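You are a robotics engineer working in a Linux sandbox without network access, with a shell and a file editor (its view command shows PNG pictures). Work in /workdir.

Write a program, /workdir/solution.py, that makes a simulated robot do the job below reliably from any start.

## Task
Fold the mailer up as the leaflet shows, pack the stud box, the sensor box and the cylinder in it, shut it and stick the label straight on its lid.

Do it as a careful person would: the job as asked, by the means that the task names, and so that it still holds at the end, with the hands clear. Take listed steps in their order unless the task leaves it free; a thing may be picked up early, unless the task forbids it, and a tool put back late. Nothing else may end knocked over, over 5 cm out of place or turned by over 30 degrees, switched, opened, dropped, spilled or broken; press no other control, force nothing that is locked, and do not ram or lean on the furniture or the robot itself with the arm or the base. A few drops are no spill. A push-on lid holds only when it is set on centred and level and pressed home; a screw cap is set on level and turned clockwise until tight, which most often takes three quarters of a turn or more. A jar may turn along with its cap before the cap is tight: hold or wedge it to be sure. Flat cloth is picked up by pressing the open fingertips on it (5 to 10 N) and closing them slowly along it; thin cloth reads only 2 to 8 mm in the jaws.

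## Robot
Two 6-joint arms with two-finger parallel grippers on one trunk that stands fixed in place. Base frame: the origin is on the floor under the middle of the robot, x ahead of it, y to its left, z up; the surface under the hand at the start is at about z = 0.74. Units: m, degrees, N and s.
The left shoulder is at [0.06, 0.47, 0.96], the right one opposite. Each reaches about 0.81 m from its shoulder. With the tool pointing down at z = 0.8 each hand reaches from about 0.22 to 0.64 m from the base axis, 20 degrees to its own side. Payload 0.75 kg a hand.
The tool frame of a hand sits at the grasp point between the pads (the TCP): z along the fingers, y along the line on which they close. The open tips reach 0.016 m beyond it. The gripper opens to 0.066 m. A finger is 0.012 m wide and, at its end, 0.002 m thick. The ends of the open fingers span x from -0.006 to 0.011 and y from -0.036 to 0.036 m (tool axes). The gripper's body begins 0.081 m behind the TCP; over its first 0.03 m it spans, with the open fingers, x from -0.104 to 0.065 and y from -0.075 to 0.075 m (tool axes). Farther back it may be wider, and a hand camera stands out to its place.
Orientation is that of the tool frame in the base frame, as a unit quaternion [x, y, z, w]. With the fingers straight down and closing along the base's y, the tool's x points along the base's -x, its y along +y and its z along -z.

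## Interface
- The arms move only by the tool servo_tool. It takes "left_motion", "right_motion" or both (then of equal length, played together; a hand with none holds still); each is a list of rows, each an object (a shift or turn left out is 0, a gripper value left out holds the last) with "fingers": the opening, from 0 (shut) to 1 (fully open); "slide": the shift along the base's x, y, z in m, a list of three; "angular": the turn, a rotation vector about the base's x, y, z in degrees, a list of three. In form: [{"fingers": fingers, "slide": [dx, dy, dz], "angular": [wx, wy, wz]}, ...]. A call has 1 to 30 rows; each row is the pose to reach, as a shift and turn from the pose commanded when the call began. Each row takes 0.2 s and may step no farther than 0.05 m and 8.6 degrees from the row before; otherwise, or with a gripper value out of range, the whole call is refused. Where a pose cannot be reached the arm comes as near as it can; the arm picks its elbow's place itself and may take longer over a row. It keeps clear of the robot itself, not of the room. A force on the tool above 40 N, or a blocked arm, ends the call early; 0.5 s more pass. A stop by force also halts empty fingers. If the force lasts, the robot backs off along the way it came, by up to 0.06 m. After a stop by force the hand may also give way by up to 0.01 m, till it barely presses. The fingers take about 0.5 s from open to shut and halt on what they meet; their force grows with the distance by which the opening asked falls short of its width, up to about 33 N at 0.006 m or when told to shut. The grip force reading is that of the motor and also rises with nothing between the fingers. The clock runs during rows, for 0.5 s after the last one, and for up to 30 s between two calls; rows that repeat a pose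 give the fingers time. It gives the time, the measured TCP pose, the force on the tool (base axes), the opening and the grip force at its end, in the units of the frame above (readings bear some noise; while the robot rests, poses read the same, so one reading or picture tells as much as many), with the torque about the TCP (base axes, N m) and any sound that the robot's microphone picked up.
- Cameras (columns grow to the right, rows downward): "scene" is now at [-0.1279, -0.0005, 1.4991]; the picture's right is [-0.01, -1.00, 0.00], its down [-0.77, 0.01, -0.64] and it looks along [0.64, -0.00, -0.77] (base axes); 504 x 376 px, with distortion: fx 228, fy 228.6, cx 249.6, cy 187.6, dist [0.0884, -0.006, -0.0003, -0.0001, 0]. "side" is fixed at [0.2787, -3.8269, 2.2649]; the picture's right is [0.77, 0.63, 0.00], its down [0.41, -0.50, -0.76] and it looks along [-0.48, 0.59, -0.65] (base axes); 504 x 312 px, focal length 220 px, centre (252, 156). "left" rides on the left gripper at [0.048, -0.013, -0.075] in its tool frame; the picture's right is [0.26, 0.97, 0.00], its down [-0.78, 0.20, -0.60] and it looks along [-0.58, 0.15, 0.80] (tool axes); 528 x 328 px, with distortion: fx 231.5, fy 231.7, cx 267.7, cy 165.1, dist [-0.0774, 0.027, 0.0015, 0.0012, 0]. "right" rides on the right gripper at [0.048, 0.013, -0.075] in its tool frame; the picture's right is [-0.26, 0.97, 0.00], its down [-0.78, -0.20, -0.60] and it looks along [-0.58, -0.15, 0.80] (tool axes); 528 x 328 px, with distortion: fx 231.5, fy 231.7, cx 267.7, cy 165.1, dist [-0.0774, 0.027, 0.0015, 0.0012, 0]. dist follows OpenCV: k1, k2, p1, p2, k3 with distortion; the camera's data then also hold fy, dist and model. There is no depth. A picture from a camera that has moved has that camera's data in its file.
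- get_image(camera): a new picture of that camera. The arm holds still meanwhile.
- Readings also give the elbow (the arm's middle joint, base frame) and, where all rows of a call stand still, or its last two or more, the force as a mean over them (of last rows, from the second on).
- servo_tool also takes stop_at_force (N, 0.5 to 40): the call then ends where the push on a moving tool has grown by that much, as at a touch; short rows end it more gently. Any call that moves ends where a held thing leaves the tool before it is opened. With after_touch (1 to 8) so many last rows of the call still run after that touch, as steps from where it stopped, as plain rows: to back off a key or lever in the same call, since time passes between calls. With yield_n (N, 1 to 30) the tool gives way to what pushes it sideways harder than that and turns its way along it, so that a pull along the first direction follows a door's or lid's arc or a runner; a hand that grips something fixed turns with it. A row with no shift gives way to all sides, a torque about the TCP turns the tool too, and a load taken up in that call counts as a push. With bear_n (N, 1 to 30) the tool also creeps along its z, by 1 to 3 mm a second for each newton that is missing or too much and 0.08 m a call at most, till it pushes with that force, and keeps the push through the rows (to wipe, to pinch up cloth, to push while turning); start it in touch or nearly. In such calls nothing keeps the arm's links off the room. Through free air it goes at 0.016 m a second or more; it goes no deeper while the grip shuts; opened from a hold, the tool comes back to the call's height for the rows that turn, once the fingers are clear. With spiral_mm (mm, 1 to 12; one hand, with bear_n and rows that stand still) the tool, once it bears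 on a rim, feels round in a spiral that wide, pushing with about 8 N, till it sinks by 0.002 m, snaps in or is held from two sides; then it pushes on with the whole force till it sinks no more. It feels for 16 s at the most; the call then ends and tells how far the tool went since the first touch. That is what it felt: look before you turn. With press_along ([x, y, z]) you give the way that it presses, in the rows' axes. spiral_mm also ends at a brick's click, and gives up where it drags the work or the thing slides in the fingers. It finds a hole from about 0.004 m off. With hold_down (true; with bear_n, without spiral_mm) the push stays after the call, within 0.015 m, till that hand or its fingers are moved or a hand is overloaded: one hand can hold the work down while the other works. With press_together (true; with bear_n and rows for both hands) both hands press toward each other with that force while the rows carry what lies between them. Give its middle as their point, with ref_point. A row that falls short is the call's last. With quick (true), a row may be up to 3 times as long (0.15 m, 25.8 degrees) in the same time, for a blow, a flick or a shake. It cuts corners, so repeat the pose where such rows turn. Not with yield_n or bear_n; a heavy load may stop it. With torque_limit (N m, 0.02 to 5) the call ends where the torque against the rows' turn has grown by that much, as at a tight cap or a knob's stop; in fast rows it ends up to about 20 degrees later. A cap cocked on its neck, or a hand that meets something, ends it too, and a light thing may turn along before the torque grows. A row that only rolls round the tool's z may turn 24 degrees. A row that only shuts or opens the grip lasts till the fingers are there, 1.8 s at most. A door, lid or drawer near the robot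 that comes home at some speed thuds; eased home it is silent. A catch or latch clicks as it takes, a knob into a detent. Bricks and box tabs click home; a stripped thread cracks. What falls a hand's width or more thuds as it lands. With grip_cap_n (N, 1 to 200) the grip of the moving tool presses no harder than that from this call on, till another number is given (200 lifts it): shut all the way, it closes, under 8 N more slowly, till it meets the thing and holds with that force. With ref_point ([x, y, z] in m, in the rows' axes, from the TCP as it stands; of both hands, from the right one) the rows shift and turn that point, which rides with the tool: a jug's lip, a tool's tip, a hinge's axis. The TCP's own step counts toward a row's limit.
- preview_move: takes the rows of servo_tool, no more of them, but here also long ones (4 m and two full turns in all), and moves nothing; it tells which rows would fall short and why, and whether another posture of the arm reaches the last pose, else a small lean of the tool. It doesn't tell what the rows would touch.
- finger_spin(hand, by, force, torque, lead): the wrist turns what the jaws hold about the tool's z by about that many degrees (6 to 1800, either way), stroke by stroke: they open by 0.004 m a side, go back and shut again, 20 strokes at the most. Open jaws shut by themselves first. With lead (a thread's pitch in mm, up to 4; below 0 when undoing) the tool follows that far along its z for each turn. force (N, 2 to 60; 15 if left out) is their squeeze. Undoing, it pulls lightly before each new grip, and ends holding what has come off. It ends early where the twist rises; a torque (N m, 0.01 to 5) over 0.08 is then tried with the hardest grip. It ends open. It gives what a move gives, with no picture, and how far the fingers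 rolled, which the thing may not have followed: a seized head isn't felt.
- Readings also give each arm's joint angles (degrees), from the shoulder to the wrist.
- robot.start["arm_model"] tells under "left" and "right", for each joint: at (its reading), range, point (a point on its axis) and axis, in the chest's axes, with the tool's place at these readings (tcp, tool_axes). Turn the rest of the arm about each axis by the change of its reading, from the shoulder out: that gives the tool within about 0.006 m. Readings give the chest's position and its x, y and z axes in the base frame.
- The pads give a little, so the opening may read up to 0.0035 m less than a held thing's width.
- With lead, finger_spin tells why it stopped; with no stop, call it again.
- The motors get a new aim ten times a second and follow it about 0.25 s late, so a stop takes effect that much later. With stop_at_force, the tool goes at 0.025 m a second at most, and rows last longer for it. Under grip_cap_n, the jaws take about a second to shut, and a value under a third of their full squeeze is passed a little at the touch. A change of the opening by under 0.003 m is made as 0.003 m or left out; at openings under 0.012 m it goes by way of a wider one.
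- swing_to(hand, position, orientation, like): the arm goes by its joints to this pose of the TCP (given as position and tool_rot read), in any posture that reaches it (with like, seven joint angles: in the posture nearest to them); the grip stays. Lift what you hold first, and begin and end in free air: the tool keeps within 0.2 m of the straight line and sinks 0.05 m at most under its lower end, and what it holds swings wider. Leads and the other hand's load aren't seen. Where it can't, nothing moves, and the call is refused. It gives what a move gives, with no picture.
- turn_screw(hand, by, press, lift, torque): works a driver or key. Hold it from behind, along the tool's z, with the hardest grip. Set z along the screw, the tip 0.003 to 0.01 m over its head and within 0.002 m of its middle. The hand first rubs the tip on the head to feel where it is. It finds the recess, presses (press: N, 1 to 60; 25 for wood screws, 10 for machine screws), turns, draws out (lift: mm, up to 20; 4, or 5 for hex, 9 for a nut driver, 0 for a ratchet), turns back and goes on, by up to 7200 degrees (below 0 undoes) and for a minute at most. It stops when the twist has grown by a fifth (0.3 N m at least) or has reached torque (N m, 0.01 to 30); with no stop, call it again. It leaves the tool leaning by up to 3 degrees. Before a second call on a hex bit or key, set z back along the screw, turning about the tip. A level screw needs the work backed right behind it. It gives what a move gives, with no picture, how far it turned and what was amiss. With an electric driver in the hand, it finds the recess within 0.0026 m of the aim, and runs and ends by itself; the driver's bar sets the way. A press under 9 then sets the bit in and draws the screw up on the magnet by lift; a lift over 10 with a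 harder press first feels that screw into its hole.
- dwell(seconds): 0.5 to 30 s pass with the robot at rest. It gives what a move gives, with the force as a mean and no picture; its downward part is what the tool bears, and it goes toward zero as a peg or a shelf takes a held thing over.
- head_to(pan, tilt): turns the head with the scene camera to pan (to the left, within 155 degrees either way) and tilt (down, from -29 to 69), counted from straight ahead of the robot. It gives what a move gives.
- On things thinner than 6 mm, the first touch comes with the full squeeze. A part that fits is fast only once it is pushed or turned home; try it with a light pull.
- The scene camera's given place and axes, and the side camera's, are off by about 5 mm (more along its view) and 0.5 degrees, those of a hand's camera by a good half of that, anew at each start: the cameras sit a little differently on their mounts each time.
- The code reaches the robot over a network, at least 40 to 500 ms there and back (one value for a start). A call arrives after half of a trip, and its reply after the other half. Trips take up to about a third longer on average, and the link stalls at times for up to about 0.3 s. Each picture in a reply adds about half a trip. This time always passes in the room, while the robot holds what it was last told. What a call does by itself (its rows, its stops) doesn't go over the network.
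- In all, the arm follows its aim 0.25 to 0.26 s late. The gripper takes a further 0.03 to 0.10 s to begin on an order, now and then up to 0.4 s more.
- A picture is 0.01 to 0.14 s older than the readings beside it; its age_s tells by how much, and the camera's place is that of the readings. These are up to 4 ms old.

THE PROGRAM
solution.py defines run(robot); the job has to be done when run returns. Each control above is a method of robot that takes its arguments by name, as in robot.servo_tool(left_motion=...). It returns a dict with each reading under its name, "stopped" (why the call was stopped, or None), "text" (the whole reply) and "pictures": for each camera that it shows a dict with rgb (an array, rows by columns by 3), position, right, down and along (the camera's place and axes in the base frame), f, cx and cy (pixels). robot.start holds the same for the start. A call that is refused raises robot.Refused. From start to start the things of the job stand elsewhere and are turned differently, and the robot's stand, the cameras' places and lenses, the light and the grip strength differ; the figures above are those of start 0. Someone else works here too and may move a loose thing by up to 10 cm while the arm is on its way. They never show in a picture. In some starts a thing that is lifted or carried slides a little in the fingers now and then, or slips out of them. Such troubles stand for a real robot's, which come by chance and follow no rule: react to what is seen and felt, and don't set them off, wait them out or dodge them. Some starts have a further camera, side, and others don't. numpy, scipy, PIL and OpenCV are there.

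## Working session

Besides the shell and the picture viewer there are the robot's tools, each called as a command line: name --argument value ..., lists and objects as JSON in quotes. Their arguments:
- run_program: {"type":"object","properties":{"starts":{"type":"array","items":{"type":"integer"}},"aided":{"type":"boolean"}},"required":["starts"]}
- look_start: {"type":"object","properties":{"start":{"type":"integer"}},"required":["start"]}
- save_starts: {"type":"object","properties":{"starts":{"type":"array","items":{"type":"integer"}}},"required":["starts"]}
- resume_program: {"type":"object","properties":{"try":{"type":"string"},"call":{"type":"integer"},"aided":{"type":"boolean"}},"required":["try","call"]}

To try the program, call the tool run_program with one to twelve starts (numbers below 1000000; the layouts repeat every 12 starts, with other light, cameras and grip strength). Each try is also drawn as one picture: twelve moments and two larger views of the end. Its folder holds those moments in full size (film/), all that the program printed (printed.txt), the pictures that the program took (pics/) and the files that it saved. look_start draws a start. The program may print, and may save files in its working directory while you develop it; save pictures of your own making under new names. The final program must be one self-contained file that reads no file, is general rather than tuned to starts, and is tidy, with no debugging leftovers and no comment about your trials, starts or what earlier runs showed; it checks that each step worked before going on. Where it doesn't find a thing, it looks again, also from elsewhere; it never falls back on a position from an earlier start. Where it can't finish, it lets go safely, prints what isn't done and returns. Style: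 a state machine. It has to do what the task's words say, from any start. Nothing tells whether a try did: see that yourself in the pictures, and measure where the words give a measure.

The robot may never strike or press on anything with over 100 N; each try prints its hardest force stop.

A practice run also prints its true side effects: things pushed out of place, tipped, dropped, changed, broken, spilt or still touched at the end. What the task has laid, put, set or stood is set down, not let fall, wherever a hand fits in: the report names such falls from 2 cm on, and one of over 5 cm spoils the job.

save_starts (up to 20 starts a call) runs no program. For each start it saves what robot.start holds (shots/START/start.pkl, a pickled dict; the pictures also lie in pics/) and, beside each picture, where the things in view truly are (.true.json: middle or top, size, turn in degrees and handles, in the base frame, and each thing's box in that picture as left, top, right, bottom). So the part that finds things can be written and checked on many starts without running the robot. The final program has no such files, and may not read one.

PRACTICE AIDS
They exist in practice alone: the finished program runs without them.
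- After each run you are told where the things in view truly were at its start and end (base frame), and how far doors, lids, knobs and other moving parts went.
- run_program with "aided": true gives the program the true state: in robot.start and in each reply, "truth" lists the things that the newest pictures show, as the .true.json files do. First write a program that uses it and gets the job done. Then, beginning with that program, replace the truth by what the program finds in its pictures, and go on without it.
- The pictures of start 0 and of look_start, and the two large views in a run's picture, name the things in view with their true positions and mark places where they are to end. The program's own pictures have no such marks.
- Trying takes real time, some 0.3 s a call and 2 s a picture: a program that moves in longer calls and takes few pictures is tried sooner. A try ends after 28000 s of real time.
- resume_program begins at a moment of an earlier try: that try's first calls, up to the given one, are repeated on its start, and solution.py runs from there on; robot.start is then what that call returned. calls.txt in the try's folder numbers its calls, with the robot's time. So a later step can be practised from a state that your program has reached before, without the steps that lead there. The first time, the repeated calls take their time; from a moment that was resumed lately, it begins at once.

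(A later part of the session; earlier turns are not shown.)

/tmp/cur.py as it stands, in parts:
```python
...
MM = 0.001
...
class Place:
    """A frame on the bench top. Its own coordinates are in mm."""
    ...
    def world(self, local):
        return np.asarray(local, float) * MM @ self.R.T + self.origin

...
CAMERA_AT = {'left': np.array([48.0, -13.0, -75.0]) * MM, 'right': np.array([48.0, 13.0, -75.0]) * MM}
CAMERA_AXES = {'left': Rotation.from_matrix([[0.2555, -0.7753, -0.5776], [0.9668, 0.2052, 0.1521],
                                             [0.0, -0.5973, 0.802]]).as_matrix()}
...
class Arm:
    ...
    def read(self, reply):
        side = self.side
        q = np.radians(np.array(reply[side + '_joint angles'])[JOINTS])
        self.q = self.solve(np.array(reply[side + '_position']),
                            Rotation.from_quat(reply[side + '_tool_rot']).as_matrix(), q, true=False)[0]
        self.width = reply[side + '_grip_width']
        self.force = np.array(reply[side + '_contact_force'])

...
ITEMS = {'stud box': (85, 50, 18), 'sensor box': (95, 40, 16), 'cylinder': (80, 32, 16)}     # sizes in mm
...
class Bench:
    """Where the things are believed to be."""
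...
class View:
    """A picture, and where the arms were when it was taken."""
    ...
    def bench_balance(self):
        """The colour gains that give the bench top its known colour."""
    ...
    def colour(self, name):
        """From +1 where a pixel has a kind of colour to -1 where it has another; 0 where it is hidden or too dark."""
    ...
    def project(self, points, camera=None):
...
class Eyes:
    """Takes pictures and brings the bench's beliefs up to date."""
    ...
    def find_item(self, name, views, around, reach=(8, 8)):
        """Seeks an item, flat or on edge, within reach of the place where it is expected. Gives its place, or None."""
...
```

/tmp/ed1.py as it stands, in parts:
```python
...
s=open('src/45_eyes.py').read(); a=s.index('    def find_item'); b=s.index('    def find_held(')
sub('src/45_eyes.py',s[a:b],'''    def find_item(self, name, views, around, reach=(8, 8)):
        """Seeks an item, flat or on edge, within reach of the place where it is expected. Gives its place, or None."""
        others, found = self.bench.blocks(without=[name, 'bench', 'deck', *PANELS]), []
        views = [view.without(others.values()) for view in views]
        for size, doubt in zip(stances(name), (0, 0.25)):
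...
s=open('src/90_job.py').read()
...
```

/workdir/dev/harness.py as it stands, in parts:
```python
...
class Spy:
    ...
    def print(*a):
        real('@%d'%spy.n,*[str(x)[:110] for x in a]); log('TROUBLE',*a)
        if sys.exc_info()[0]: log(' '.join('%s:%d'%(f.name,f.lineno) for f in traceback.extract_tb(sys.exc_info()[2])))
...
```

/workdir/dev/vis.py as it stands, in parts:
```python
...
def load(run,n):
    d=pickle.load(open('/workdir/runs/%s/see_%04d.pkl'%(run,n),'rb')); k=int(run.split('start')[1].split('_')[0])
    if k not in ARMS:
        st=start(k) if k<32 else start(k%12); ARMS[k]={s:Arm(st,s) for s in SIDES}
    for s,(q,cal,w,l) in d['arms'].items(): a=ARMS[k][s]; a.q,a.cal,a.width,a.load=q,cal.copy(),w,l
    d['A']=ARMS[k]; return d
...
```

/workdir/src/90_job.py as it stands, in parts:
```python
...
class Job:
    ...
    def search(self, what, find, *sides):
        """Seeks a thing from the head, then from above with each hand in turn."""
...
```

```bash
cd /workdir && cat mont.py | head -30; P=runs/105_start187/pics; python3 mont.py pics/m187.png 4 0.75 0 $P/559_scene.png $P/564_left.png $P/567_left.png $P/570_left.png $P/574_left.png $P/577_left.png $P/580_left.png $P/584_left.png $P/587_left.png $P/592_left.png $P/603_scene.png $P/609_left.png $P/612_left.png $P/614_left.png $P/626_left.png $P/629_left.png; sed -n 520,625p runs/105_start187/calls.txt | awk '{printf "%s:%s:%s ", $1,$2,substr($4,1,3)}'
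```

```text
import sys,glob
from PIL import Image,ImageDraw
# usage: mont.py out cols scale rot files...
out,cols,sc,rot=sys.argv[1],int(sys.argv[2]),float(sys.argv[3]),int(sys.argv[4])
fs=sys.argv[5:]
ims=[]
for f in fs:
    im=Image.open(f).convert('RGB')
    if rot and 'scene' not in f: im=im.rotate(rot,expand=True)
    im=im.resize((int(im.width*sc),int(im.height*sc)),Image.LANCZOS)
    ImageDraw.Draw(im).text((3,3),f.split('/')[-1],fill=(255,255,0))
    ims.append(im)
w=max(i.width for i in ims);h=max(i.height for i in ims)
W=Image.new('RGB',(w*cols,h*((len(ims)+cols-1)//cols)))
for i,im in enumerate(ims): W.paste(im,((i%cols)*w,(i//cols)*h))
W.save(out)
520:979.6:ser 521:981.1:ser 522:985.1:ser 523:986.7:ser 524:987.0:get 525:987.4:get 526:987.8:get 527:990.1:pre 528:994.4:ser 529:994.6:get 530:996.1:pre 531:998.6:ser 532:998.9:get 533:1000.7:ser 534:1001.9:ser 535:1002.1:get 536:1004.1:ser 537:1005.0:pre 538:1006.8:ser 539:1007.0:get 540:1008.2:pre 541:1010.5:ser 542:1010.8:get 543:1012.6:ser 544:1013.8:ser 545:1014.0:get 546:1016.0:ser 547:1017.0:pre 548:1018.7:ser 549:1019.0:get 550:1020.5:pre 551:1022.8:ser 552:1023.0:get 553:1024.8:ser 554:1026.0:ser 555:1027.1:ser 556:1028.3:ser 557:1028.5:get 558:1030.6:ser 559:1031.7:ser 560:1033.3:ser 561:1034.8:ser 562:1036.0:ser 563:1037.9:ser 564:1039.5:ser 565:1043.3:ser 566:1044.8:ser 567:1045.1:get 568:1045.5:get 569:1045.8:get 570:1049.1:pre 571:1049.4:pre 572:1053.9:ser 573:1054.1:get 574:1055.5:pre 575:1057.1:ser 576:1057.4:get 577:1059.2:ser 578:1059.4:get 579:1061.9:ser 580:1064.4:ser 581:1066.0:ser 582:1067.9:ser 583:1069.9:ser 584:1071.0:ser 585:1072.3:ser 586:1073.4:ser 587:1074.6:ser 588:1076.1:ser 589:1077.9:ser 590:1078.2:get 591:1079.8:pre 592:1082.8:ser 593:1083.0:get 594:1084.6:pre 595:1086.0:ser 596:1087.1:ser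 597:1087.3:get 598:1089.0:ser 599:1090.2:ser 600:1091.3:ser 601:1092.7:ser 602:1093.0:get 603:1096.5:ser 604:1099.3:ser 605:1100.8:ser 606:1102.2:ser 607:1102.4:get 608:1102.8:get 609:1103.2:get 610:1109.4:ser 611:1109.7:get 612:1111.4:ser 613:1112.5:ser 614:1113.7:ser 615:1114.9:ser 616:1116.6:ser 617:1118.4:ser 618:1120.2:ser 619:1120.4:get 620:1125.6:ser 621:1126.8:ser 622:1127.9:ser 623:1129.1:ser 624:1130.3:ser 625:1130.6:get 
```

View /workdir/pics/m187.png

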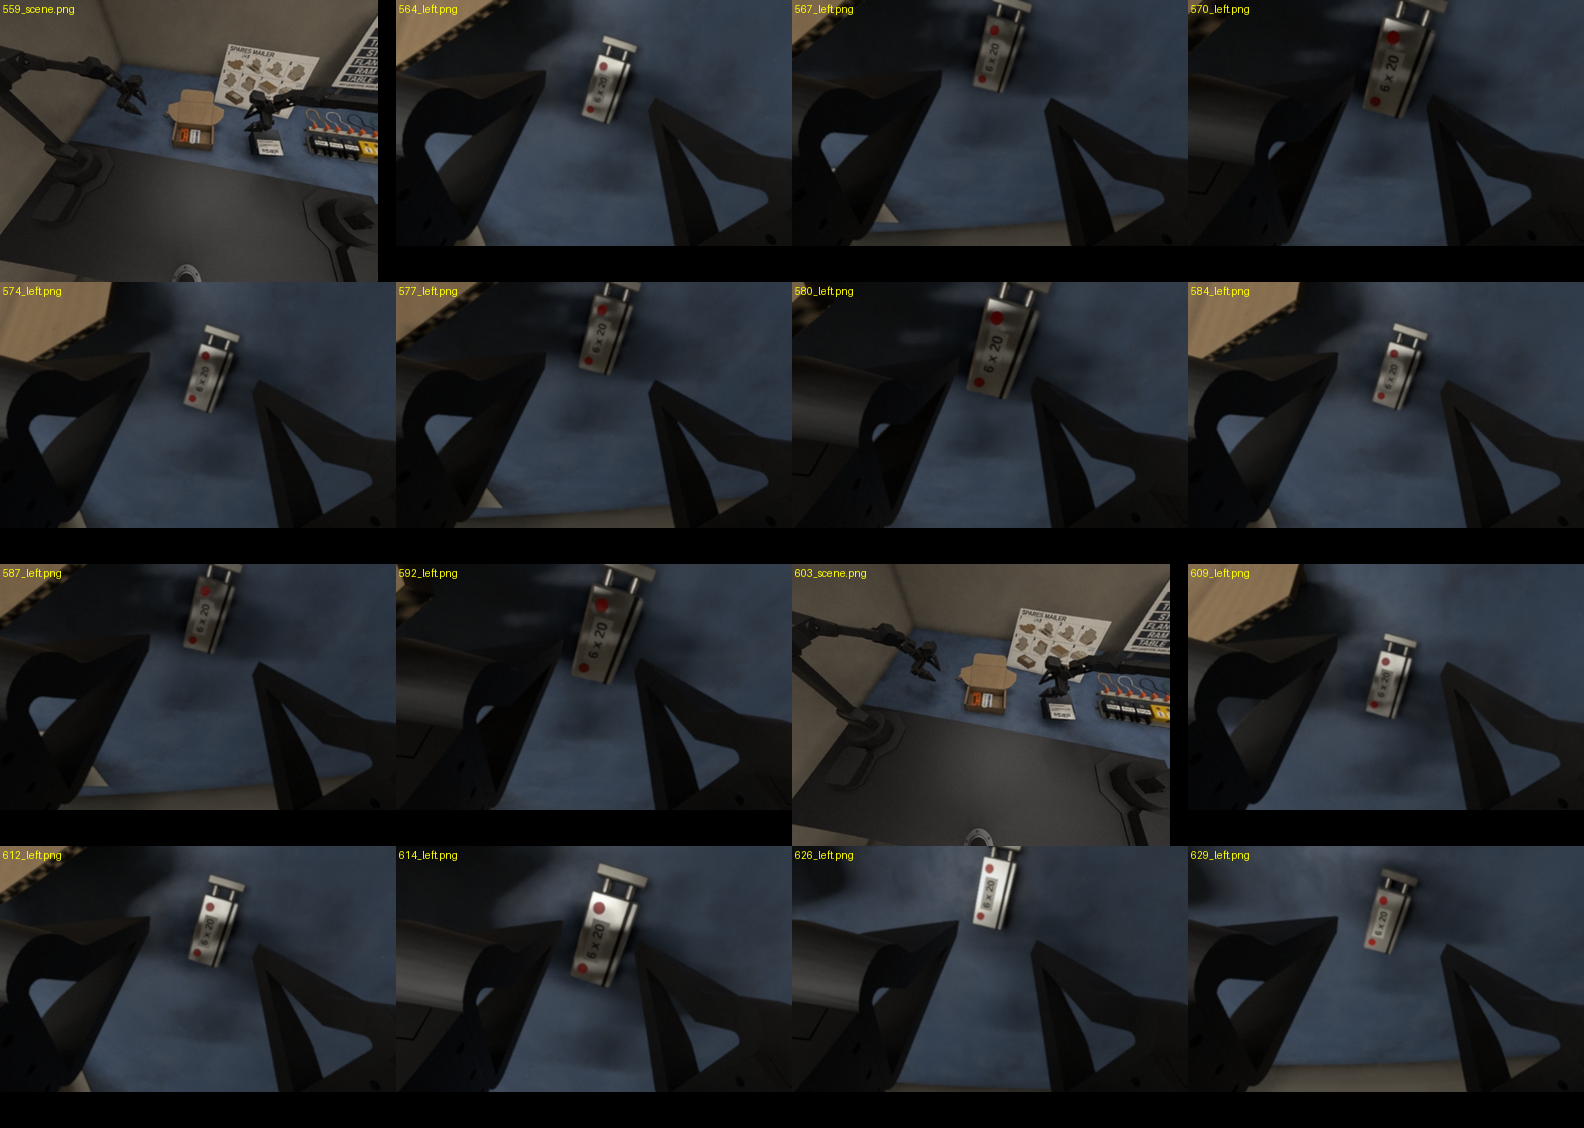

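```bash
cd /workdir && cat src/30_view.py src/33_shape.py; cat runs/105_start187/pics/570_left.json; cat dev/lib.py
```

```text
# ---------------------------------------------------------------- pictures

BENCH_COLOUR = np.array([0.92, 1.0, 1.12])    # red, green and blue of the bench top in a balanced picture
DECK_EDGE = (0.140, 0.90)                     # x and z of the edge that hides the near bench from the scene camera
FINGER_HULL = np.array([(-2, 0, 16), (8.5, 0, 16), (-17, 1, -40), (-20, 5, -62), (10, 0, -62), (10, 32, -62), (12, 33, -42),
                        (26, 3, -44), (26, 25, -44), (26, 27, -56)])
TINTS = {'card': (0.14, 0.40), 'plain': (0.015, 0.13), 'orange': (0.1, 1.0)}


class View:
    """A picture, and where the arms were when it was taken."""

    def __init__(self, picture, arms, name, balance=1.0):
        self.name, self.arm = name, arms.get(name)
        self.lens = (picture['f'], picture.get('fy', picture['f']), picture['cx'], picture['cy'])
        self.dist = np.array(picture.get('dist', np.zeros(5)), float)
        if self.arm:
            self.q, self.camera = self.arm.q.copy(), self.arm.camera()
        else:
            axes = np.array([picture['right'], picture['down'], picture['along']]).T
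            self.given = self.camera = np.array(picture['position']), Rotation.from_matrix(axes).as_matrix()
        self.rgb = cv2.GaussianBlur(np.asarray(picture['rgb'], np.float32), (0, 0), 0.6) * np.float32(balance)
        self.gray = self.rgb.mean(2)
        self.tint = (self.rgb[..., 0] - self.rgb[..., 2]) / (3 * self.gray + 12)
        self.clear = self.unhidden(arms)

    def unhidden(self, arms):
        """Marks the pixels whose rays pass clear of both arms and of the robot's deck."""
        (c, R), (fx, fy, cx, cy), size = self.camera, self.lens, self.gray.shape[::-1]
        uv = np.stack(np.meshgrid(np.arange(1.5, size[0], 4), np.arange(1.5, size[1], 4)), -1)
        flat = cv2.undistortPoints(uv.reshape(-1, 1, 2), np.array([[fx, 0, cx], [0, fy, cy], [0, 0, 1]]), self.dist)[:, 0]
        rays = unit(np.c_[flat, np.ones(len(flat))]) @ R.T
        clear = (c[0] + rays[:, 0] * (DECK_EDGE[1] - c[2]) / rays[:, 2] > DECK_EDGE[0]) | bool(self.arm)
        for arm in arms.values():
            if arm is not self.arm:
                (middles,), radii = arm.spheres(arm.q, arm.width)
                along = rays @ (middles - c).T
                clear &= ((along < 0) | (((middles - c) ** 2).sum(1) - along ** 2 > (radii + 4 * MM) ** 2)).all(1)
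        mask = cv2.resize(clear.reshape(uv.shape[:2]).astype(np.uint8), size, interpolation=cv2.INTER_NEAREST)
        if self.arm:
            p, axes = self.arm.pose(self.q)
            for sign in (1, -1):
                finger = p + (FINGER_HULL * MM + [0, self.arm.width / 2, 0]) * [1, sign, 1] @ axes.T
                cv2.fillConvexPoly(mask, cv2.convexHull(np.round(self.project(finger)).astype(np.int32)), 0)
        return cv2.erode(mask, np.ones((5, 5))).astype(np.float32)

    def bench_balance(self):
        """The colour gains that give the bench top its known colour."""
        x, y = np.meshgrid(np.arange(0.2, 0.62, 0.01), np.arange(-0.45, 0.6, 0.01))
        uv = self.project(np.stack([x, y, np.full_like(x, TABLE)], -1))
        rgb = self.sample(self.rgb, uv)[self.sample(self.clear, uv) > 0.9] + 1
        warmth = rgb[:, 0] / rgb[:, 2]
        bench = np.median(rgb[warmth < np.percentile(warmth, 10) * 1.25], axis=0)
        return BENCH_COLOUR * bench[1] / bench

    def without(self, blocks):
        """The same view, with whatever these blocks cover counted as hidden."""
        view = copy.copy(self)
        view.clear = self.clear.copy()
        for middle, axes, half in blocks:
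            corners = middle + (np.array(list(itertools.product((-1, 1), repeat=3))) * (half + 3 * MM)) @ axes.T
            if np.all(unit(corners - self.camera[0]) @ self.camera[1][:, 2] > 0.3):
                cv2.fillConvexPoly(view.clear, cv2.convexHull(np.round(self.project(corners)).astype(np.int32)), 0)
        return view

    def colour(self, name):
        """From +1 where a pixel has a kind of colour to -1 where it has another; 0 where it is hidden or too dark."""
        if name == 'white':
            shade = self.rgb.min(2)
            return np.clip((shade / np.float32(np.percentile(shade, 99.5)) - 0.72) / 0.08, -1, 1) * self.clear
        low, high = TINTS[name]
        redness = self.rgb @ np.float32([1, -2, 1]) / (3 * self.gray + 12) - 0.06 if name == 'orange' else 1
        inside = np.clip(np.minimum(np.minimum(self.tint - low, high - self.tint), redness) / 0.03, -1, 1)
        if name == 'plain':                   # which takes in glare and red print
            red = self.rgb @ np.float32([1, -3, 2]) / (3 * self.gray + 12)
            inside = np.maximum(inside, np.clip(np.maximum((self.rgb.min(2) - 205) / 15, (red - 0.2) / 0.05), -1, 1))
            inside = cv2.morphologyEx(inside, cv2.MORPH_OPEN, np.ones((3, 3)))
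        return inside * np.clip((self.gray - (30 if name == 'plain' else 16) * (self.tint > -0.02)) / 12, 0, 1) * self.clear

    def project(self, points, camera=None):
        c, R = camera or self.camera
        X = (np.asarray(points) - c) @ R
        z = np.maximum(X[..., 2], 1e-3)
        x, y = X[..., 0] / z, X[..., 1] / z
        k1, k2, p1, p2, _ = self.dist
        r2 = np.minimum(x * x + y * y, 4.0)
        g = 1 + k1 * r2 + k2 * r2 * r2
        fx, fy, cx, cy = self.lens
        return np.stack([fx * (x * g + 2 * p1 * x * y + p2 * (r2 + 2 * x * x)) + cx,
                         fy * (y * g + p1 * (r2 + 2 * y * y) + 2 * p2 * x * y) + cy], -1)

    def sample(self, image, uv):
        """The values of an image at rows of pixels; 0 outside it."""
        uv = np.clip(uv, -9, 9999).astype(np.float32).reshape(-1, uv.shape[-2], 2)
        return cv2.remap(image, uv, None, cv2.INTER_LINEAR)

    def normals(self, points, tangents, outward, camera=None):
        """Pixels of edge points and the edge's normals there, pointing outward."""
        uv = self.project(points, camera)
        t = unit(self.project(points + tangents * MM, camera) - uv)
        n = np.stack([t[:, 1], -t[:, 0]], -1)
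        return uv, n * np.sign(((self.project(points + outward * MM, camera) - uv) * n).sum(1))[:, None]


def nudged(camera, change):
    """A camera's pose after a shift and a turn."""
    return camera[0] + change[:3], spin(change[3:]) @ camera[1]


def robust_step(J, r, scale, prior):
    """The step x that best makes J x = r, with outliers beyond scale, and its information matrix."""
    x = np.zeros(J.shape[1])
    for _ in range(6):
        w = 1 / (1 + ((r - J @ x) / scale) ** 2)
        A = J.T @ (J * w[:, None])
        x = np.linalg.solve(A + prior, J.T @ (w * r))
    return x, A


# ---------------------------------------------------------------- shapes in pictures

class Shape:
    """Flat convex plates of one colour. They are posed by frames: a turn and a shift for each plate."""

    def __init__(self, colour, outlines, thickness, step, keep=lambda x, y: True):
        self.colour, self.half = colour, thickness / 2 * MM
        self.bounds = np.zeros((len(outlines), max(map(len, outlines)), 3))
        rows = []
        for plate, outline in enumerate(outlines):
            corners = np.array(outline, float)
            for k, (a, b) in enumerate(zip(corners, np.roll(corners, -1, 0))):
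                along = unit(b - a)
                out = np.array([along[1], -along[0]])
                out *= np.sign(out @ (a - corners.mean(0)))
                self.bounds[plate, k] = (*out, -out @ a * MM)
                n = round(np.linalg.norm(b - a) / step)
                rows += [(plate, *p * MM, 0, *along, 0, *out, 0) for p in np.linspace(a, b, 2 * n + 1)[1::2] if keep(*p)]
        rows = np.array(rows)
        self.plates, self.points, self.tangents, self.outward = rows[:, 0].astype(int), rows[:, 1:4], rows[:, 4:7], rows[:, 7:]

    def rim(self, frames, view, camera):
        """The edges that a view shows: their plates, points on those, ways along and across, and which lie on the outline."""
        (R, t), c = frames, camera[0]
        turns = R[self.plates]
        points, along, outward = (np.einsum('nij,nj->ni', turns, v) for v in (self.points, self.tangents, self.outward))
        rays = points + t[self.plates] - c
        across = unit(np.cross(along, rays))
        across *= np.where((across * outward).sum(1) < 0, -1, 1)[:, None]
        face = self.half * np.sign((across * turns[:, :, 2]).sum(1))[:, None]
        reach = np.linalg.norm(rays, axis=1)
        probes = (rays + face * turns[:, :, 2] + across * (2 * reach / view.lens[0])[:, None]) @ R
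        eyes = np.einsum('pij,pi->pj', R, c - t)[:, None]
        s = -eyes[..., 2] / (probes[..., 2] + 1e-12)
        hits = (eyes + s[..., None] * probes)[..., :2] @ self.bounds[:, :, :2].transpose(0, 2, 1) + self.bounds[:, None, :, 2]
        behind = np.where((hits <= 0).all(2) & (s > 0), (s - 1) * reach, np.inf)
        gap, backing = behind.min(0), behind.argmin(0)
        height, slant = (np.abs((R[backing, :, 2] * v).sum(1)) for v in (rays + c - t[backing], turns[:, :, 2]))
        seen = np.isinf(gap) | (gap > -5 * MM - 4 * reach / view.lens[0]) & ((slant < 0.9) | (height > 8 * MM))
        seen &= (rays @ camera[1][:, 2] > 0.03) & (np.abs((along * rays).sum(1)) < 0.95 * reach)
        return self.plates[seen], (self.points + face * [0, 0, 1])[seen], along[seen], across[seen], np.isinf(gap[seen])

    @staticmethod
    def placed(frames, plates, points):
        return np.einsum('nij,nj->ni', frames[0][plates], points) + frames[1][plates]

    def match(self, frames, view, colour, camera=None):
        """How well a view bears out the edges: the colour has to end at the outline, and the shade to change at the rest."""
        camera = camera or view.camera
        plates, points, along, across, outline = self.rim(frames, view, camera)
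        if not len(plates):
            return 0.0
        points = self.placed(frames, plates, points)
        uv, n = view.normals(points, along, across, camera)
        pixel = np.linalg.norm(points - camera[0], axis=1) / view.lens[0]
        line = uv[:, None] + (np.maximum(3 * MM / pixel, 1.2)[:, None] * [-2.5, -1, 1, 2.5])[..., None] * n[:, None]
        kind, shade = view.sample(colour, line), np.log(view.sample(view.gray, line) + 8)
        known = view.sample(view.clear, line).min(1)
        edge = np.where(outline, kind @ [0.25, 0.25, -0.25, -0.25] - 0.25,
                        np.minimum(np.abs(shade[:, 1] - shade[:, 2]) / 0.2, 1) * 0.5 * (kind.min(1) > 0) - 0.2)
        return float(known @ (edge + 0.5 * np.minimum(kind[:, 0], 0)))

    def edges(self, frames, view, camera, colour, radius):
        """Seeks the edges within a radius (m). Gives plates, points, pixels, normals, offsets and weights of those found."""
        plates, points, along, across, outline = self.rim(frames, view, camera)
        if not len(plates):
            return plates, points, np.zeros((0, 2)), np.zeros((0, 2)), np.zeros(0), np.zeros(0)
        world = self.placed(frames, plates, points)
        uv, n = view.normals(world, along, across, camera)
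        pixel = np.linalg.norm(world - camera[0], axis=1) / view.lens[0]
        limit = np.clip(radius / pixel, 1.5, 20)
        s = np.arange(-np.ceil(limit.max()) - 2, np.ceil(limit.max()) + 2.1, 0.5)
        line = uv[:, None] + s[None, :, None] * n[:, None]
        kind, clear, rgb = (view.sample(image, line) for image in (colour, view.clear, view.rgb))
        slope = np.linalg.norm(rgb[:, 5:-3] - rgb[:, 3:-5], axis=2)
        fits = np.where(outline[:, None], kind[:, 8:] < 0.1, (kind[:, 8:] > 0) & (slope > 0.08 * rgb[:, 4:-4].mean(2)))
        fits &= (kind[:, :-8] > 0.1) & (clear[:, 8:] > 0.9) & (np.abs(s[4:-4]) <= limit[:, None])
        score = slope * fits * np.exp(-0.5 * (s[4:-4] / limit[:, None]) ** 2)
        peak = np.clip(score.argmax(1), 1, score.shape[1] - 2)
        a, b, c = (slope[np.arange(len(peak)), peak + k] for k in (-1, 0, 1))
        offset = s[4:-4][peak] + 0.25 * np.clip((c - a) / np.maximum(2 * b - a - c, 1e-3), -2, 2)
        weight = np.where(outline, 1, 0.5) / np.hypot(0.4, 1.0 * MM / pixel)
        found = score.max(1) > 1.5
        return [v[found] for v in (plates, points, uv, n, offset, weight)]

    def fit(self, pose, mean, spread, views, radii, start=None, play=None):
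        """The values, near mean, for which the frames pose(values) best fit the edges in the views.

        Each camera may shift and turn by its play. Also gives the cameras' changes and the information matrix."""
        count, colours = len(mean), [view.colour(self.colour) for view in views]
        spread = np.r_[spread, np.ravel([play or CAMERA_PLAY[view.name] for view in views])]
        mean = np.r_[mean, np.zeros(6 * len(views))]
        x = mean.copy()
        x[:count] = x[:count] if start is None else start
        for radius in radii:
            frames, J, r = pose(x[:count]), [], []
            others = [pose(x[:count] + 1e-3 * step) for step in np.diag(spread[:count])]
            for k, (view, colour) in enumerate(zip(views, colours)):
                own = slice(count + 6 * k, count + 6 * k + 6)
                camera = nudged(view.camera, x[own])
                plates, points, uv, n, offset, weight = self.edges(frames, view, camera, colour, radius * MM)
                moves = [view.project(self.placed(f, plates, points), camera) for f in others]
                moves += [view.project(self.placed(frames, plates, points), nudged(view.camera, x[own] + 1e-3 * step))
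                          for step in np.diag(spread[own])]
                rows = np.zeros((len(uv), len(x)))
                rows[:, np.r_[:count, own]] = (((np.array(moves) - uv) * n).sum(2) * weight * 1e3).T
                J.append(rows / SAMPLE_NOISE)
                r.append(offset * weight / SAMPLE_NOISE)
            J, r, z = np.vstack(J), np.concatenate(r), (x - mean) / spread
            z, information = robust_step(J, r + J @ z, max(1.0, radius / 4) / SAMPLE_NOISE, np.eye(len(x)))
            x = mean + z * spread
        return x[:count], x[count:].reshape(-1, 6), information / np.outer(spread, spread)

    def seek(self, pose, place, views, reach, step, turns):
        """Tries the frames pose(place) at all shifts within reach (mm along x and y) and at several turns.

        Gives the share of the outline that fits at the best place, and that place."""
        xs, ys = (np.arange(-(r // step), r // step + 1) * step * MM for r in reach)
        shifts = np.stack(np.meshgrid(xs, ys, [0.0]), -1).reshape(-1, 1, 3)
        scores, shown = np.zeros((2, len(turns), len(shifts)))
        for view in views:
            size = 2 * int(4 * MM * view.lens[0] / np.linalg.norm(place.origin - view.camera[0])) + 1
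            colour = cv2.morphologyEx(view.colour(self.colour), cv2.MORPH_CLOSE, np.ones((size, size)))
            for i, turn in enumerate(turns):
                frames = pose(place.shifted(0, 0, turn))
                plates, points, _, across, outline = self.rim(frames, view, view.camera)
                pick = np.flatnonzero(outline)[::1 + outline.sum() // 60]
                points, across = self.placed(frames, plates[pick], points[pick]), across[pick] * 1.3 * step * MM
                if len(pick):
                    inner, outer = (view.project(shifts + points + d * across) for d in (-1, 1))
                    clear, inner, outer = view.sample(view.clear, outer), view.sample(colour, inner), view.sample(colour, outer)
                    scores[i] += (np.minimum(inner, -outer) * clear).mean(1)
                    shown[i] += clear.mean(1)
        scores /= shown + 0.2
        i, k = np.unravel_index(scores.argmax(), scores.shape)
        return scores[i, k], place.shifted(*shifts[k, 0, :2], turns[i])

    def refine(self, pose, place, views, radii, rise=0.0):
        """The place, near a given one, at which the frames pose(place) fit the views best."""
        change = self.fit(lambda x: pose(place.shifted(*x)), np.zeros(4), [0.01, 0.01, 5, rise + 1e-5], views, radii)[0]
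        return place.shifted(*change)


def rectangle(length, width):
    return mirrored([(-length / 2, width / 2), (length / 2, width / 2)])


class Cuboid(Shape):
    """A block that stands on the bench; with no height, a sheet."""

    def __init__(self, colour, length, width, height):
        faces = [(np.eye(3), [0, 0, height], length, width)]
        for s in (1, -1) if height else ():
            faces += [(rot('y', 90), [s * length / 2, 0, height / 2], height, width),
                      (rot('x', 90), [0, s * width / 2, height / 2], length, height)]
        super().__init__(colour, [rectangle(*face[2:]) for face in faces], 0, 6)
        self.turns, self.middles = (np.array([face[k] for face in faces]) for k in (0, 1))

    def at(self, place):
        return place.R @ self.turns, place.world(self.middles)


def mailer_frames(place, folds):
    R, t = map(np.array, zip(*panel_frames(folds).values()))
    return place.R @ R, place.world(t + R[:, :, 2] * CARD / 2)


SAMPLE_NOISE = 2.5                            # edge points err together, so each counts for less
CAMERA_PLAY = {name: [shift * MM] * 3 + [np.radians(turn)] * 3
               for name, shift, turn in (('scene', 1.5, 0.1), ('left', 1.5, 0.4), ('right', 1.5, 0.4))}
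MAILER = Shape('card', [panel[3] for panel in PANELS.values()], CARD, 8,
               lambda x, y: not (abs(y) > 229 and 15 < abs(x) < 45 or x < -119 and abs(y) < 13))
ITEM_SHAPES = {size: Cuboid('orange' if name == 'sensor box' else 'plain', *size) for name in ITEMS for size in stances(name)}
LABEL_SHAPE = Cuboid('white', *LABEL, 0)
{"position": [0.4768, 0.2483, 0.8638], "right": [0.1903, 0.9811, 0.0362], "down": [0.8002, -0.1764, 0.5733], "along": [0.5688, -0.08, -0.8186], "f": 231.5, "cx": 267.7, "cy": 165.1, "fy": 231.7, "dist": [-0.0774, 0.027, 0.0015, 0.0012, 0], "model": "radial", "age_s": 0.024}import glob,pickle,json,sys
for f in sorted(glob.glob('/workdir/src/*.py')): exec(compile(open(f).read(),f,'exec'))
np.set_printoptions(precision=1, suppress=True, linewidth=200)
def start(n): return pickle.load(open('/workdir/shots/%d/start.pkl'%n,'rb'))
def truth(n,cam='scene'):
    d=json.load(open('/workdir/shots/%d/pics/000_%s.true.json'%(n,cam)))
    return {t['name']:t for t in [v for v in d.values() if isinstance(v,list)][0]}
```

```bash
cd /workdir && cat > dev/rep.py <<'E'
exec(open('/workdir/dev/lib.py').read())
class FA:
    def __init__(s,j,w,side='left'):
        s.c=np.array(j['position']); s.R=Rotation.from_matrix(np.array([j['right'],j['down'],j['along']]).T).as_matrix(); s.width=w*MM; s.q=np.zeros(6); s.side=side
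    def camera(s,*a): return s.c,s.R
    def pose(s,*a): R=s.R@CAMERA_AXES[s.side].T; return s.c-R@CAMERA_AT[s.side],R
def view(f,w,bal=1.0):
    j=json.load(open(f[:-4]+'.json')); j['rgb']=cv2.imread(f)[...,::-1]; return View(j,{'left':FA(j,w)},'left',bal)
def draw(v,name,places):
    im=np.clip(v.rgb[...,::-1]*1.6,0,255).astype(np.uint8).copy(); c=v.colour('orange' if name=='sensor box' else 'plain')
    cm=np.dstack([np.clip(-c,0,1)*160,np.clip(c,0,1)*255,(1-v.clear)*90]).astype(np.uint8).copy()
    for p,col in zip(places,[(0,255,255),(0,0,255),(255,0,255)]):
        if p:
            l,w,h=ITEMS[name]
            for z in (0,h):
                for I in (im,cm): cv2.polylines(I,[np.round(v.project(p.world([[-l/2,-w/2,z],[l/2,-w/2,z],[l/2,w/2,z],[-l/2,w/2,z]]))).astype(np.int32)],True,col,1)
    return np.vstack([im[:200,130:400],cm[:200,130:400]])
E
cat > dev/r187.py <<'E'
exec(open('/workdir/dev/rep.py').read())
P='runs/105_start187/pics/%03d_left.png'
bal=view(P%7,66).bench_balance(); print(bal)
E=Eyes(None,Bench()); pl=Place(.56,.25,0); T=[]
for n,w in ((564,66),(567,66),(570,47),(574,66),(577,66),(580,47),(584,66),(587,66),(592,47),(609,66),(612,66),(614,47)):
    v=view(P%n,w,bal); r=E.find_item('cylinder',[v],pl,(128,128)); print(n,r and (round(r.x,4),round(r.y,4),round(r.angle,1))); T.append(draw(v,'cylinder',[r])); pl=r or pl
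cv2.imwrite('pics/r187.png',np.vstack([np.hstack(T[:6]),np.hstack(T[6:])]))
E
python3 dev/r187.py
```

```text
[1.1 1.  0.9]
564 (np.float64(0.506), np.float64(0.2538), np.float64(-27.4))
567 (np.float64(0.5067), np.float64(0.2551), np.float64(-26.0))
570 (np.float64(0.486), np.float64(0.2625), np.float64(-24.8))
574 (np.float64(0.5059), np.float64(0.2533), np.float64(-26.9))
577 (np.float64(0.4923), np.float64(0.2616), np.float64(-26.0))
580 (np.float64(0.4865), np.float64(0.2639), np.float64(-27.5))
584 (np.float64(0.5074), np.float64(0.2523), np.float64(-26.9))
587 (np.float64(0.5066), np.float64(0.2551), np.float64(-25.9))
592 (np.float64(0.5071), np.float64(0.2535), np.float64(-28.9))
609 (np.float64(0.5063), np.float64(0.2526), np.float64(-26.5))
612 (np.float64(0.5075), np.float64(0.2527), np.float64(-26.9))
614 (np.float64(0.5081), np.float64(0.2517), np.float64(-26.4))
```

View /workdir/pics/r187.png

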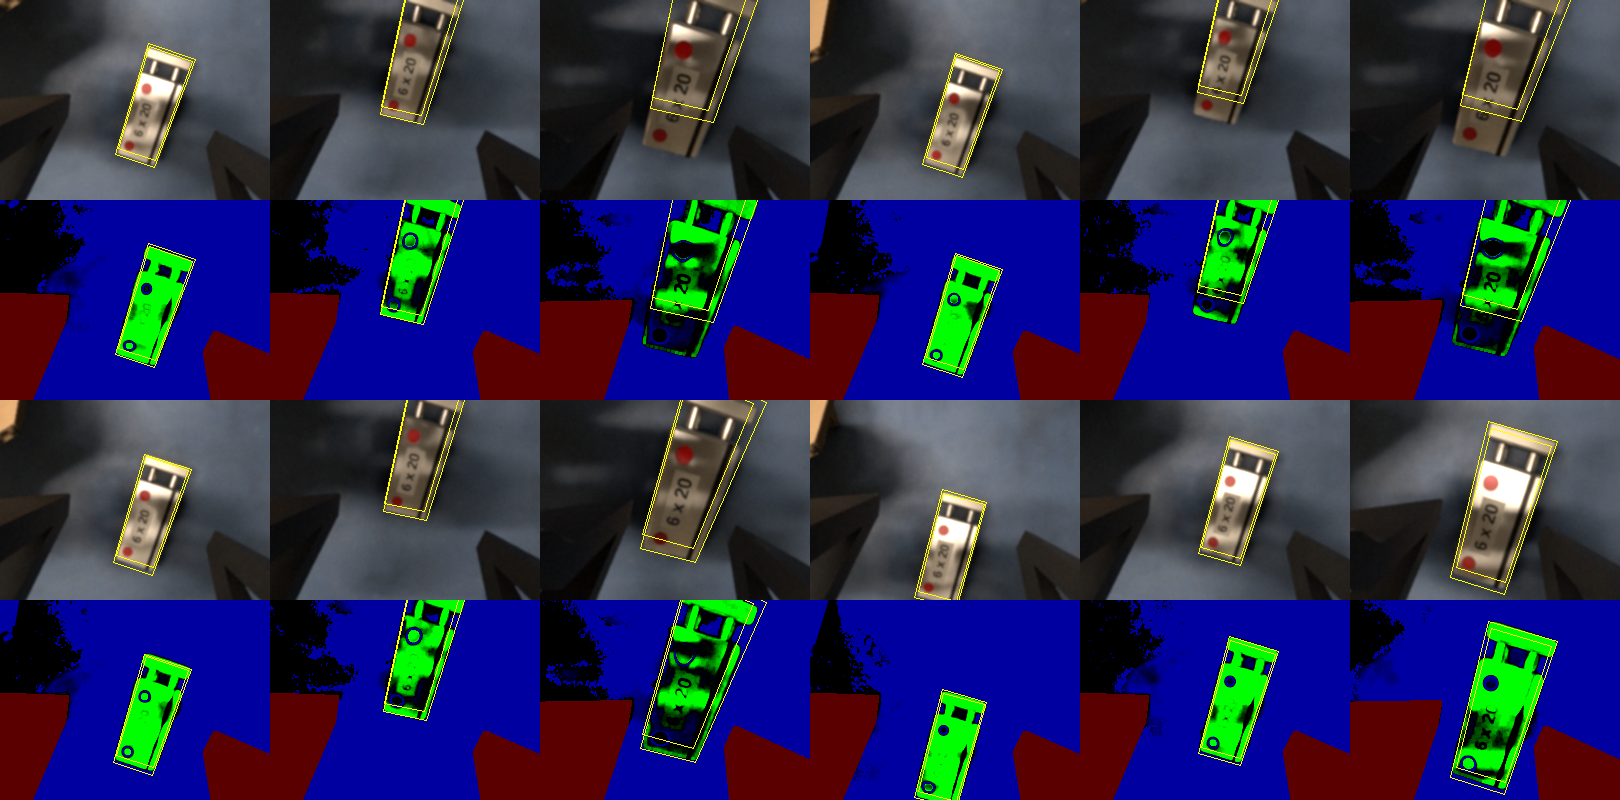

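```bash
cd /workdir && cat > dev/r188.py <<'E'
exec(open('/workdir/dev/rep.py').read())
import re
P='runs/105_start187/pics/%03d_left.png'
bal=view(P%7,66).bench_balance()
for n in (570,580,592,577):
    v=view(P%n,47,bal); m=np.zeros(v.gray.shape,np.uint8); pl=Place(.507,.253,-26.5)
    cv2.fillConvexPoly(m,np.round(v.project(pl.world([[-15,-12,16],[37,-12,16],[37,12,16],[-15,12,16]]))).astype(np.int32),1)
    print(n,np.round(np.percentile(v.tint[m>0],[10,50,75,90]),3).tolist(),np.percentile(v.gray[m>0],[10,50,90]))
for d in sorted(glob.glob('runs/101_start*')+glob.glob('runs/105_start*')):
    F=sorted(glob.glob(d+'/pics/*.png'),key=lambda f:int(re.search(r'(\d+)_\w+\.png',f)[1])); K=[f.split('_')[-1][:-4] for f in F]
    L=[f for f,k in zip(F,K) if k=='left']; v0=view(L[1],66); bal=v0.bench_balance()
    S=[F[i] for i in range(1,len(F)) if K[i]=='left' and K[i-1]!='scene']
    out=[]
    for f in (L[2],S[-1]):
        v=view(f,50,bal); t=v.tint; m=cv2.erode(((t>.1)&(t<.42)&(v.gray>30)&(v.clear>0)).astype(np.uint8),np.ones((9,9)))>0
        out.append(np.round(np.percentile(t[m],[3,10,50,90]),2).tolist())
    print(d[-3:],np.round(bal,2).tolist(),out)
E
python3 dev/r188.py
```

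```text
570 [0.098, 0.127, 0.14, 0.202] [20.1 42.2 63.2]
580 [0.098, 0.126, 0.139, 0.201] [21.6 44.5 65.9]
592 [0.1, 0.127, 0.139, 0.195] [21.7 44.2 65. ]
577 [0.093, 0.114, 0.135, 0.187] [30.3 49.9 79. ]
168 [1.04, 1.0, 0.93] [[0.2, 0.2, 0.21, 0.22], [0.12, 0.2, 0.21, 0.24]]
169 [1.02, 1.0, 0.99] [[0.2, 0.21, 0.21, 0.22], [0.13, 0.21, 0.22, 0.24]]
170 [1.0, 1.0, 1.03] [[0.2, 0.2, 0.21, 0.21], [0.2, 0.21, 0.22, 0.26]]
171 [1.0, 1.0, 1.02] [[0.2, 0.2, 0.21, 0.21], [0.2, 0.2, 0.21, 0.25]]
172 [1.01, 1.0, 0.96] [[0.2, 0.2, 0.21, 0.22], [0.11, 0.11, 0.12, 0.14]]
173 [0.99, 1.0, 0.96] [[0.19, 0.2, 0.2, 0.21], [0.19, 0.2, 0.21, 0.25]]
174 [1.05, 1.0, 0.94] [[0.21, 0.21, 0.22, 0.22], [0.12, 0.21, 0.22, 0.27]]
175 [1.01, 1.0, 0.94] [[0.19, 0.2, 0.21, 0.21], [0.19, 0.2, 0.21, 0.26]]
176 [0.97, 1.0, 0.97] [[0.2, 0.2, 0.21, 0.22], [0.2, 0.2, 0.22, 0.26]]
177 [1.02, 1.0, 1.0] [[0.2, 0.2, 0.21, 0.21], [0.2, 0.2, 0.21, 0.25]]
178 [0.97, 1.0, 1.01] [[0.19, 0.2, 0.2, 0.21], [0.19, 0.2, 0.21, 0.26]]
179 [0.99, 1.0, 1.0] [[0.2, 0.2, 0.21, 0.22], [0.2, 0.2, 0.21, 0.26]]
180 [1.06, 1.0, 0.97] [[0.2, 0.2, 0.21, 0.21], [0.19, 0.2, 0.21, 0.27]]
181 [0.96, 1.0, 1.0] [[0.19, 0.19, 0.2, 0.21], [0.19, 0.2, 0.21, 0.24]]
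182 [1.01, 1.0, 0.95] [[0.2, 0.2, 0.21, 0.22], [0.19, 0.2, 0.21, 0.27]]
183 [1.0, 1.0, 0.99] [[0.2, 0.2, 0.21, 0.22], [0.2, 0.2, 0.21, 0.26]]
184 [1.06, 1.0, 0.92] [[0.2, 0.2, 0.21, 0.22], [0.11, 0.11, 0.13, 0.14]]
185 [0.99, 1.0, 1.01] [[0.2, 0.2, 0.21, 0.21], [0.2, 0.2, 0.21, 0.27]]
186 [1.03, 1.0, 0.96] [[0.2, 0.2, 0.21, 0.22], [0.2, 0.2, 0.21, 0.24]]
187 [1.08, 1.0, 0.93] [[0.2, 0.2, 0.21, 0.21], [0.19, 0.2, 0.21, 0.26]]
188 [0.96, 1.0, 1.05] [[0.19, 0.2, 0.2, 0.21], [0.2, 0.2, 0.21, 0.24]]
189 [1.01, 1.0, 1.0] [[0.19, 0.2, 0.2, 0.21], [0.19, 0.2, 0.21, 0.24]]
190 [1.0, 1.0, 0.99] [[0.19, 0.19, 0.2, 0.2], [0.19, 0.19, 0.2, 0.24]]
191 [1.02, 1.0, 0.94] [[0.2, 0.2, 0.21, 0.21], [0.2, 0.2, 0.21, 0.25]]
```

```bash
cd /workdir && cat dev/ds.py; grep -l "find_item" dev/v*.py; cat dev/v45.py | head -40; ls runs | sed 's/_start.*//' | sort -u | tail -14 | tr '\n' ' '; for r in 095 096 097 098 099 100; do echo $r $(ls runs/${r}_*/see_*.pkl 2>/dev/null | wc -l); done
```

```text
import pickle,glob,sys
import numpy as np
for run in sys.argv[1:]:
    print(run,' '.join('%s:%s%s'%(f[-8:-4].lstrip('0'),d['tag'][:4],'' if d['tag']!='mailer' else '('+','.join(''.join(w[0] for w in p.split()) for p in d['extra'])+')') for f in sorted(glob.glob('runs/%s/see_*.pkl'%run)) for d in [pickle.load(open(f,'rb'))]))
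dev/v11.py
dev/v13.py
dev/v31.py
dev/v9.py
exec(open('/workdir/dev/vis.py').read())
d,E,V=replay('093_start141',517); pic=[p for c,p,_ in d['views'] if c=='left'][0]
v=[v for v in V if v.name=='left'][1]; c=np.array(d['truth']['cylinder']['centre'])+[0,0,.016]; u=v.project(c[None])[0].astype(int)
print('raw top',[p for c,p,_ in d['views'] if c=='left'][1]['rgb'][u[1]-1:u[1]+2,u[0]], 'bal',E.balances['left'])
A=d['A']; L=A['left']; L.cal[:]=0; A['right'].q=A['right'].reach(*rest_pose('right'))
xs,ys=np.meshgrid(np.arange(.20,.60,.02),np.arange(.16,.59,.02)); ring=np.array([[np.cos(a),np.sin(a),0] for a in np.arange(8)*np.pi/4]+[[0,0,0]])*.045
G=np.stack([xs,ys,xs*0+TABLE+.01],-1).reshape(-1,1,3)+ring
def cover(x,y,z,lean,w,yaw=-90,lx=0):
    q=L.reach(*Place(0,0,0).pose([x,y,z],attitude(yaw,lx,lean)))
    if q is None or q[2]<np.radians(30) or abs(q[4])<.2: return None
    if gaps(*L.spheres(q,w*MM),Bench().blocks()).min()<.02: return None
    L.q,L.width=q,w*MM; v=View(pic,A,'left'); uv=v.project(G); c=v.camera[0]
    steep=(c[2]-TABLE)/np.linalg.norm(G[:,-1]-c,axis=1)
    return (v.sample(v.clear,uv)>.9).all(1)&(steep>.68)
old=[cover(380,y,240,l,66) for y,l in ((260,8),(400,4),(520,-10))]; print('old',np.any(old,0).mean())
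C={}
for k in itertools.product((320,380,440),(240,300,360,420,480,520),(240,300,340),(-20,-10,0,10),(0,66)):
    r=cover(*k)
    if r is not None: C[k]=r
print(len(C))
for w in (0,66):
  for zmax in (240,300,340):
    K=[k for k in C if k[4]==w and k[2]==zmax]; M=np.array([C[k] for k in K])
    for n in (2,3):
        best=max(itertools.combinations(range(len(K)),n),key=lambda c:M[list(c)].any(0).mean()+.1*(M[list(c)].sum(0)>1).mean())
        print(w,n,'%.2f'%M[list(best)].any(0).mean(),[K[i][:4] for i in best])
092 093 094 095 096 097 098 099 100 101 102 103 104 105 095 78
096 1
097 9
098 790
099 765
100 7
```

```bash
cd /workdir && cat dev/vis.py; cat dev/v31.py | head -30
```

```text
exec(open('/workdir/dev/lib.py').read())
TRUE={'back wall':'back','front wall':'front','lid':'lid','tuck flap':'flap','outer wall':'outer','wall top':'top','inner wall':'inner','lid wing':'wing'}
def short(n): return ''.join(w[0] for w in n.split()).capitalize() if ' ' in n else n[:2]
def tfolds(truth,since=-1):
    o={}
    for n,t in truth.items():
        if 'now' in t and n.startswith('mailer ') and t.get('n',1e9)>=since:
            n=n[7:]; p=''
            if n.startswith(('left','right')): p,n=n.split(' ',1); p+=' '
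            o[p+TRUE.get(n,n)]=t['now']
    return o
def tplace(t,turn=0): return Place(*t['centre'][:2],wrap(t['yaw']+turn))
ARMS={}
def load(run,n):
    d=pickle.load(open('/workdir/runs/%s/see_%04d.pkl'%(run,n),'rb')); k=int(run.split('start')[1].split('_')[0])
    if k not in ARMS:
        st=start(k) if k<32 else start(k%12); ARMS[k]={s:Arm(st,s) for s in SIDES}
    for s,(q,cal,w,l) in d['arms'].items(): a=ARMS[k][s]; a.q,a.cal,a.width,a.load=q,cal.copy(),w,l
    d['A']=ARMS[k]; return d
def sees(run,tag=None):
    for f in sorted(glob.glob('/workdir/runs/%s/see_*.pkl'%run)):
        d=load(run,int(f[-8:-4]))
        if tag is None or d['tag'] in tag.split(): yield d
def draw(view,shape=None,frames=None,camera=None,S=2,crop=None):
    im=np.clip(view.rgb*1.3,0,255)*(0.45+0.55*view.clear[...,None]); im[...,1]+=25*(1-view.clear); c=camera or view.camera
    if view.name=='scene':
        S=S*3; m=view.project(frames[1].mean(0) if crop is None else crop,c); o=np.clip(m-[88,60],0,[504-176,376-110]).astype(int); im=im[o[1]:o[1]+110,o[0]:o[0]+176]
    else: o=np.zeros(2)
    im=cv2.resize(im.astype(np.uint8),None,fx=S,fy=S,interpolation=cv2.INTER_CUBIC)[:328*S//(3 if view.name=='scene' else 1)].copy()
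    if shape:
        pl,p,_,_,out=shape.rim(frames,view,c)
        for (u,v),k in zip((view.project(shape.placed(frames,pl,p),c)-o+.5)*S-.5,out):
            if abs(u)+abs(v)<1e4: cv2.circle(im,(int(u*16),int(v*16)),20,(0,255,0) if k else (255,0,255),-1,cv2.LINE_AA,4)
    return im if view.name=='scene' else im[::-1,::-1]
def sheet(T,c,out='/workdir/pics/a.png',width=1600):
    T=list(T)
    while len(T)%c: T.append(T[0]*0)
    im=np.vstack([np.hstack(T[i:i+c]) for i in range(0,len(T),c)])[...,::-1]; cv2.imwrite(out,cv2.resize(im,None,fx=min(1,width/im.shape[1]),fy=min(1,width/im.shape[1]),interpolation=cv2.INTER_AREA))
class Fake:
    """plays recorded pictures to Eyes"""
    def __init__(s): s.robot=s
    def set(s,d,cals=None):
        s.arms=d['A']; s.P={c:p for c,p,_ in d['views']}
        for k in SIDES: s.arms[k].cal=np.zeros(15) if cals is None else cals[k].copy()
    def get_image(s,camera): return {'pictures':{camera:s.P[camera]}}
def eyes_for(run):
    cals,se,bal,off=pickle.load(open('/workdir/dev/cals.pkl','rb'))[run]; H=Fake(); E=Eyes(H,Bench()); E.balances,E.scene_error=bal,se; return H,E,cals,off
def replay(run,n):
    """new-style dump: Eyes with the beliefs of that moment, and the views"""
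    d=load(run,n); H=Fake(); H.arms=d['A']; E=Eyes(H,Bench()); B=E.bench; E.balances,E.scene_error=d['bal'],d['se']; P=lambda p:p and Place(*p)
    B.mailer.place=P(d['mailer']); B.folds.update(d['folds']); B.label.place=B.feeder=P(d['label']); B.locked=d['locked']
    for k,v in d['items'].items(): B.items[k].place=P(v)
    V=[]
    for c,p,arms in d['views']:
        for h,(q,w) in arms.items(): H.arms[h].q,H.arms[h].width=q,w
        H.P={c:p}; V.append(E.shoot(c))
    H.P={c:p for c,p,_ in d['views']}
    return d,E,V
def grey(a,view): 
    im=np.repeat(((a+1)*127).astype(np.uint8)[...,None],3,2); return im if view.name=='scene' else im[::-1,::-1]
exec(open('/workdir/dev/vis.py').read())
T=[]
for run,n in (('088_start108',614),):
    d,E,V=replay(run,n); name=d['extra']; sh=ITEM_SHAPES[name]
    p=E.find_item(name,V); print(p)
    others = E.bench.blocks(without=[name, 'bench', 'deck', *PANELS])
    for v in V[:1]:
        v2=v.without(others.values())
        T+=[draw(v2,sh,sh.at(p),S=1),grey(v2.colour(sh.colour),v)]
import glob
for run in ('088_start102','088_start109'):
    for f in sorted(glob.glob('runs/%s/see_00[3-6]*.pkl'%run)):
        d,E,V=replay(run,int(f[-8:-4]))
        if d['tag']=='item' and len(V)==1 and not E.find_item(d['extra'],V,E.bench.items[d['extra']].place):
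            name=d['extra']; sh=ITEM_SHAPES[name]; p=E.bench.items[name].place; print(run,d['n'],name,p,d['truth'][name]['centre'],d['truth'][name]['yaw'])
            T+=[draw(V[0],sh,sh.at(p),S=1),grey(V[0].colour(sh.colour),V[0])]
sheet(T,2,width=1100)
```

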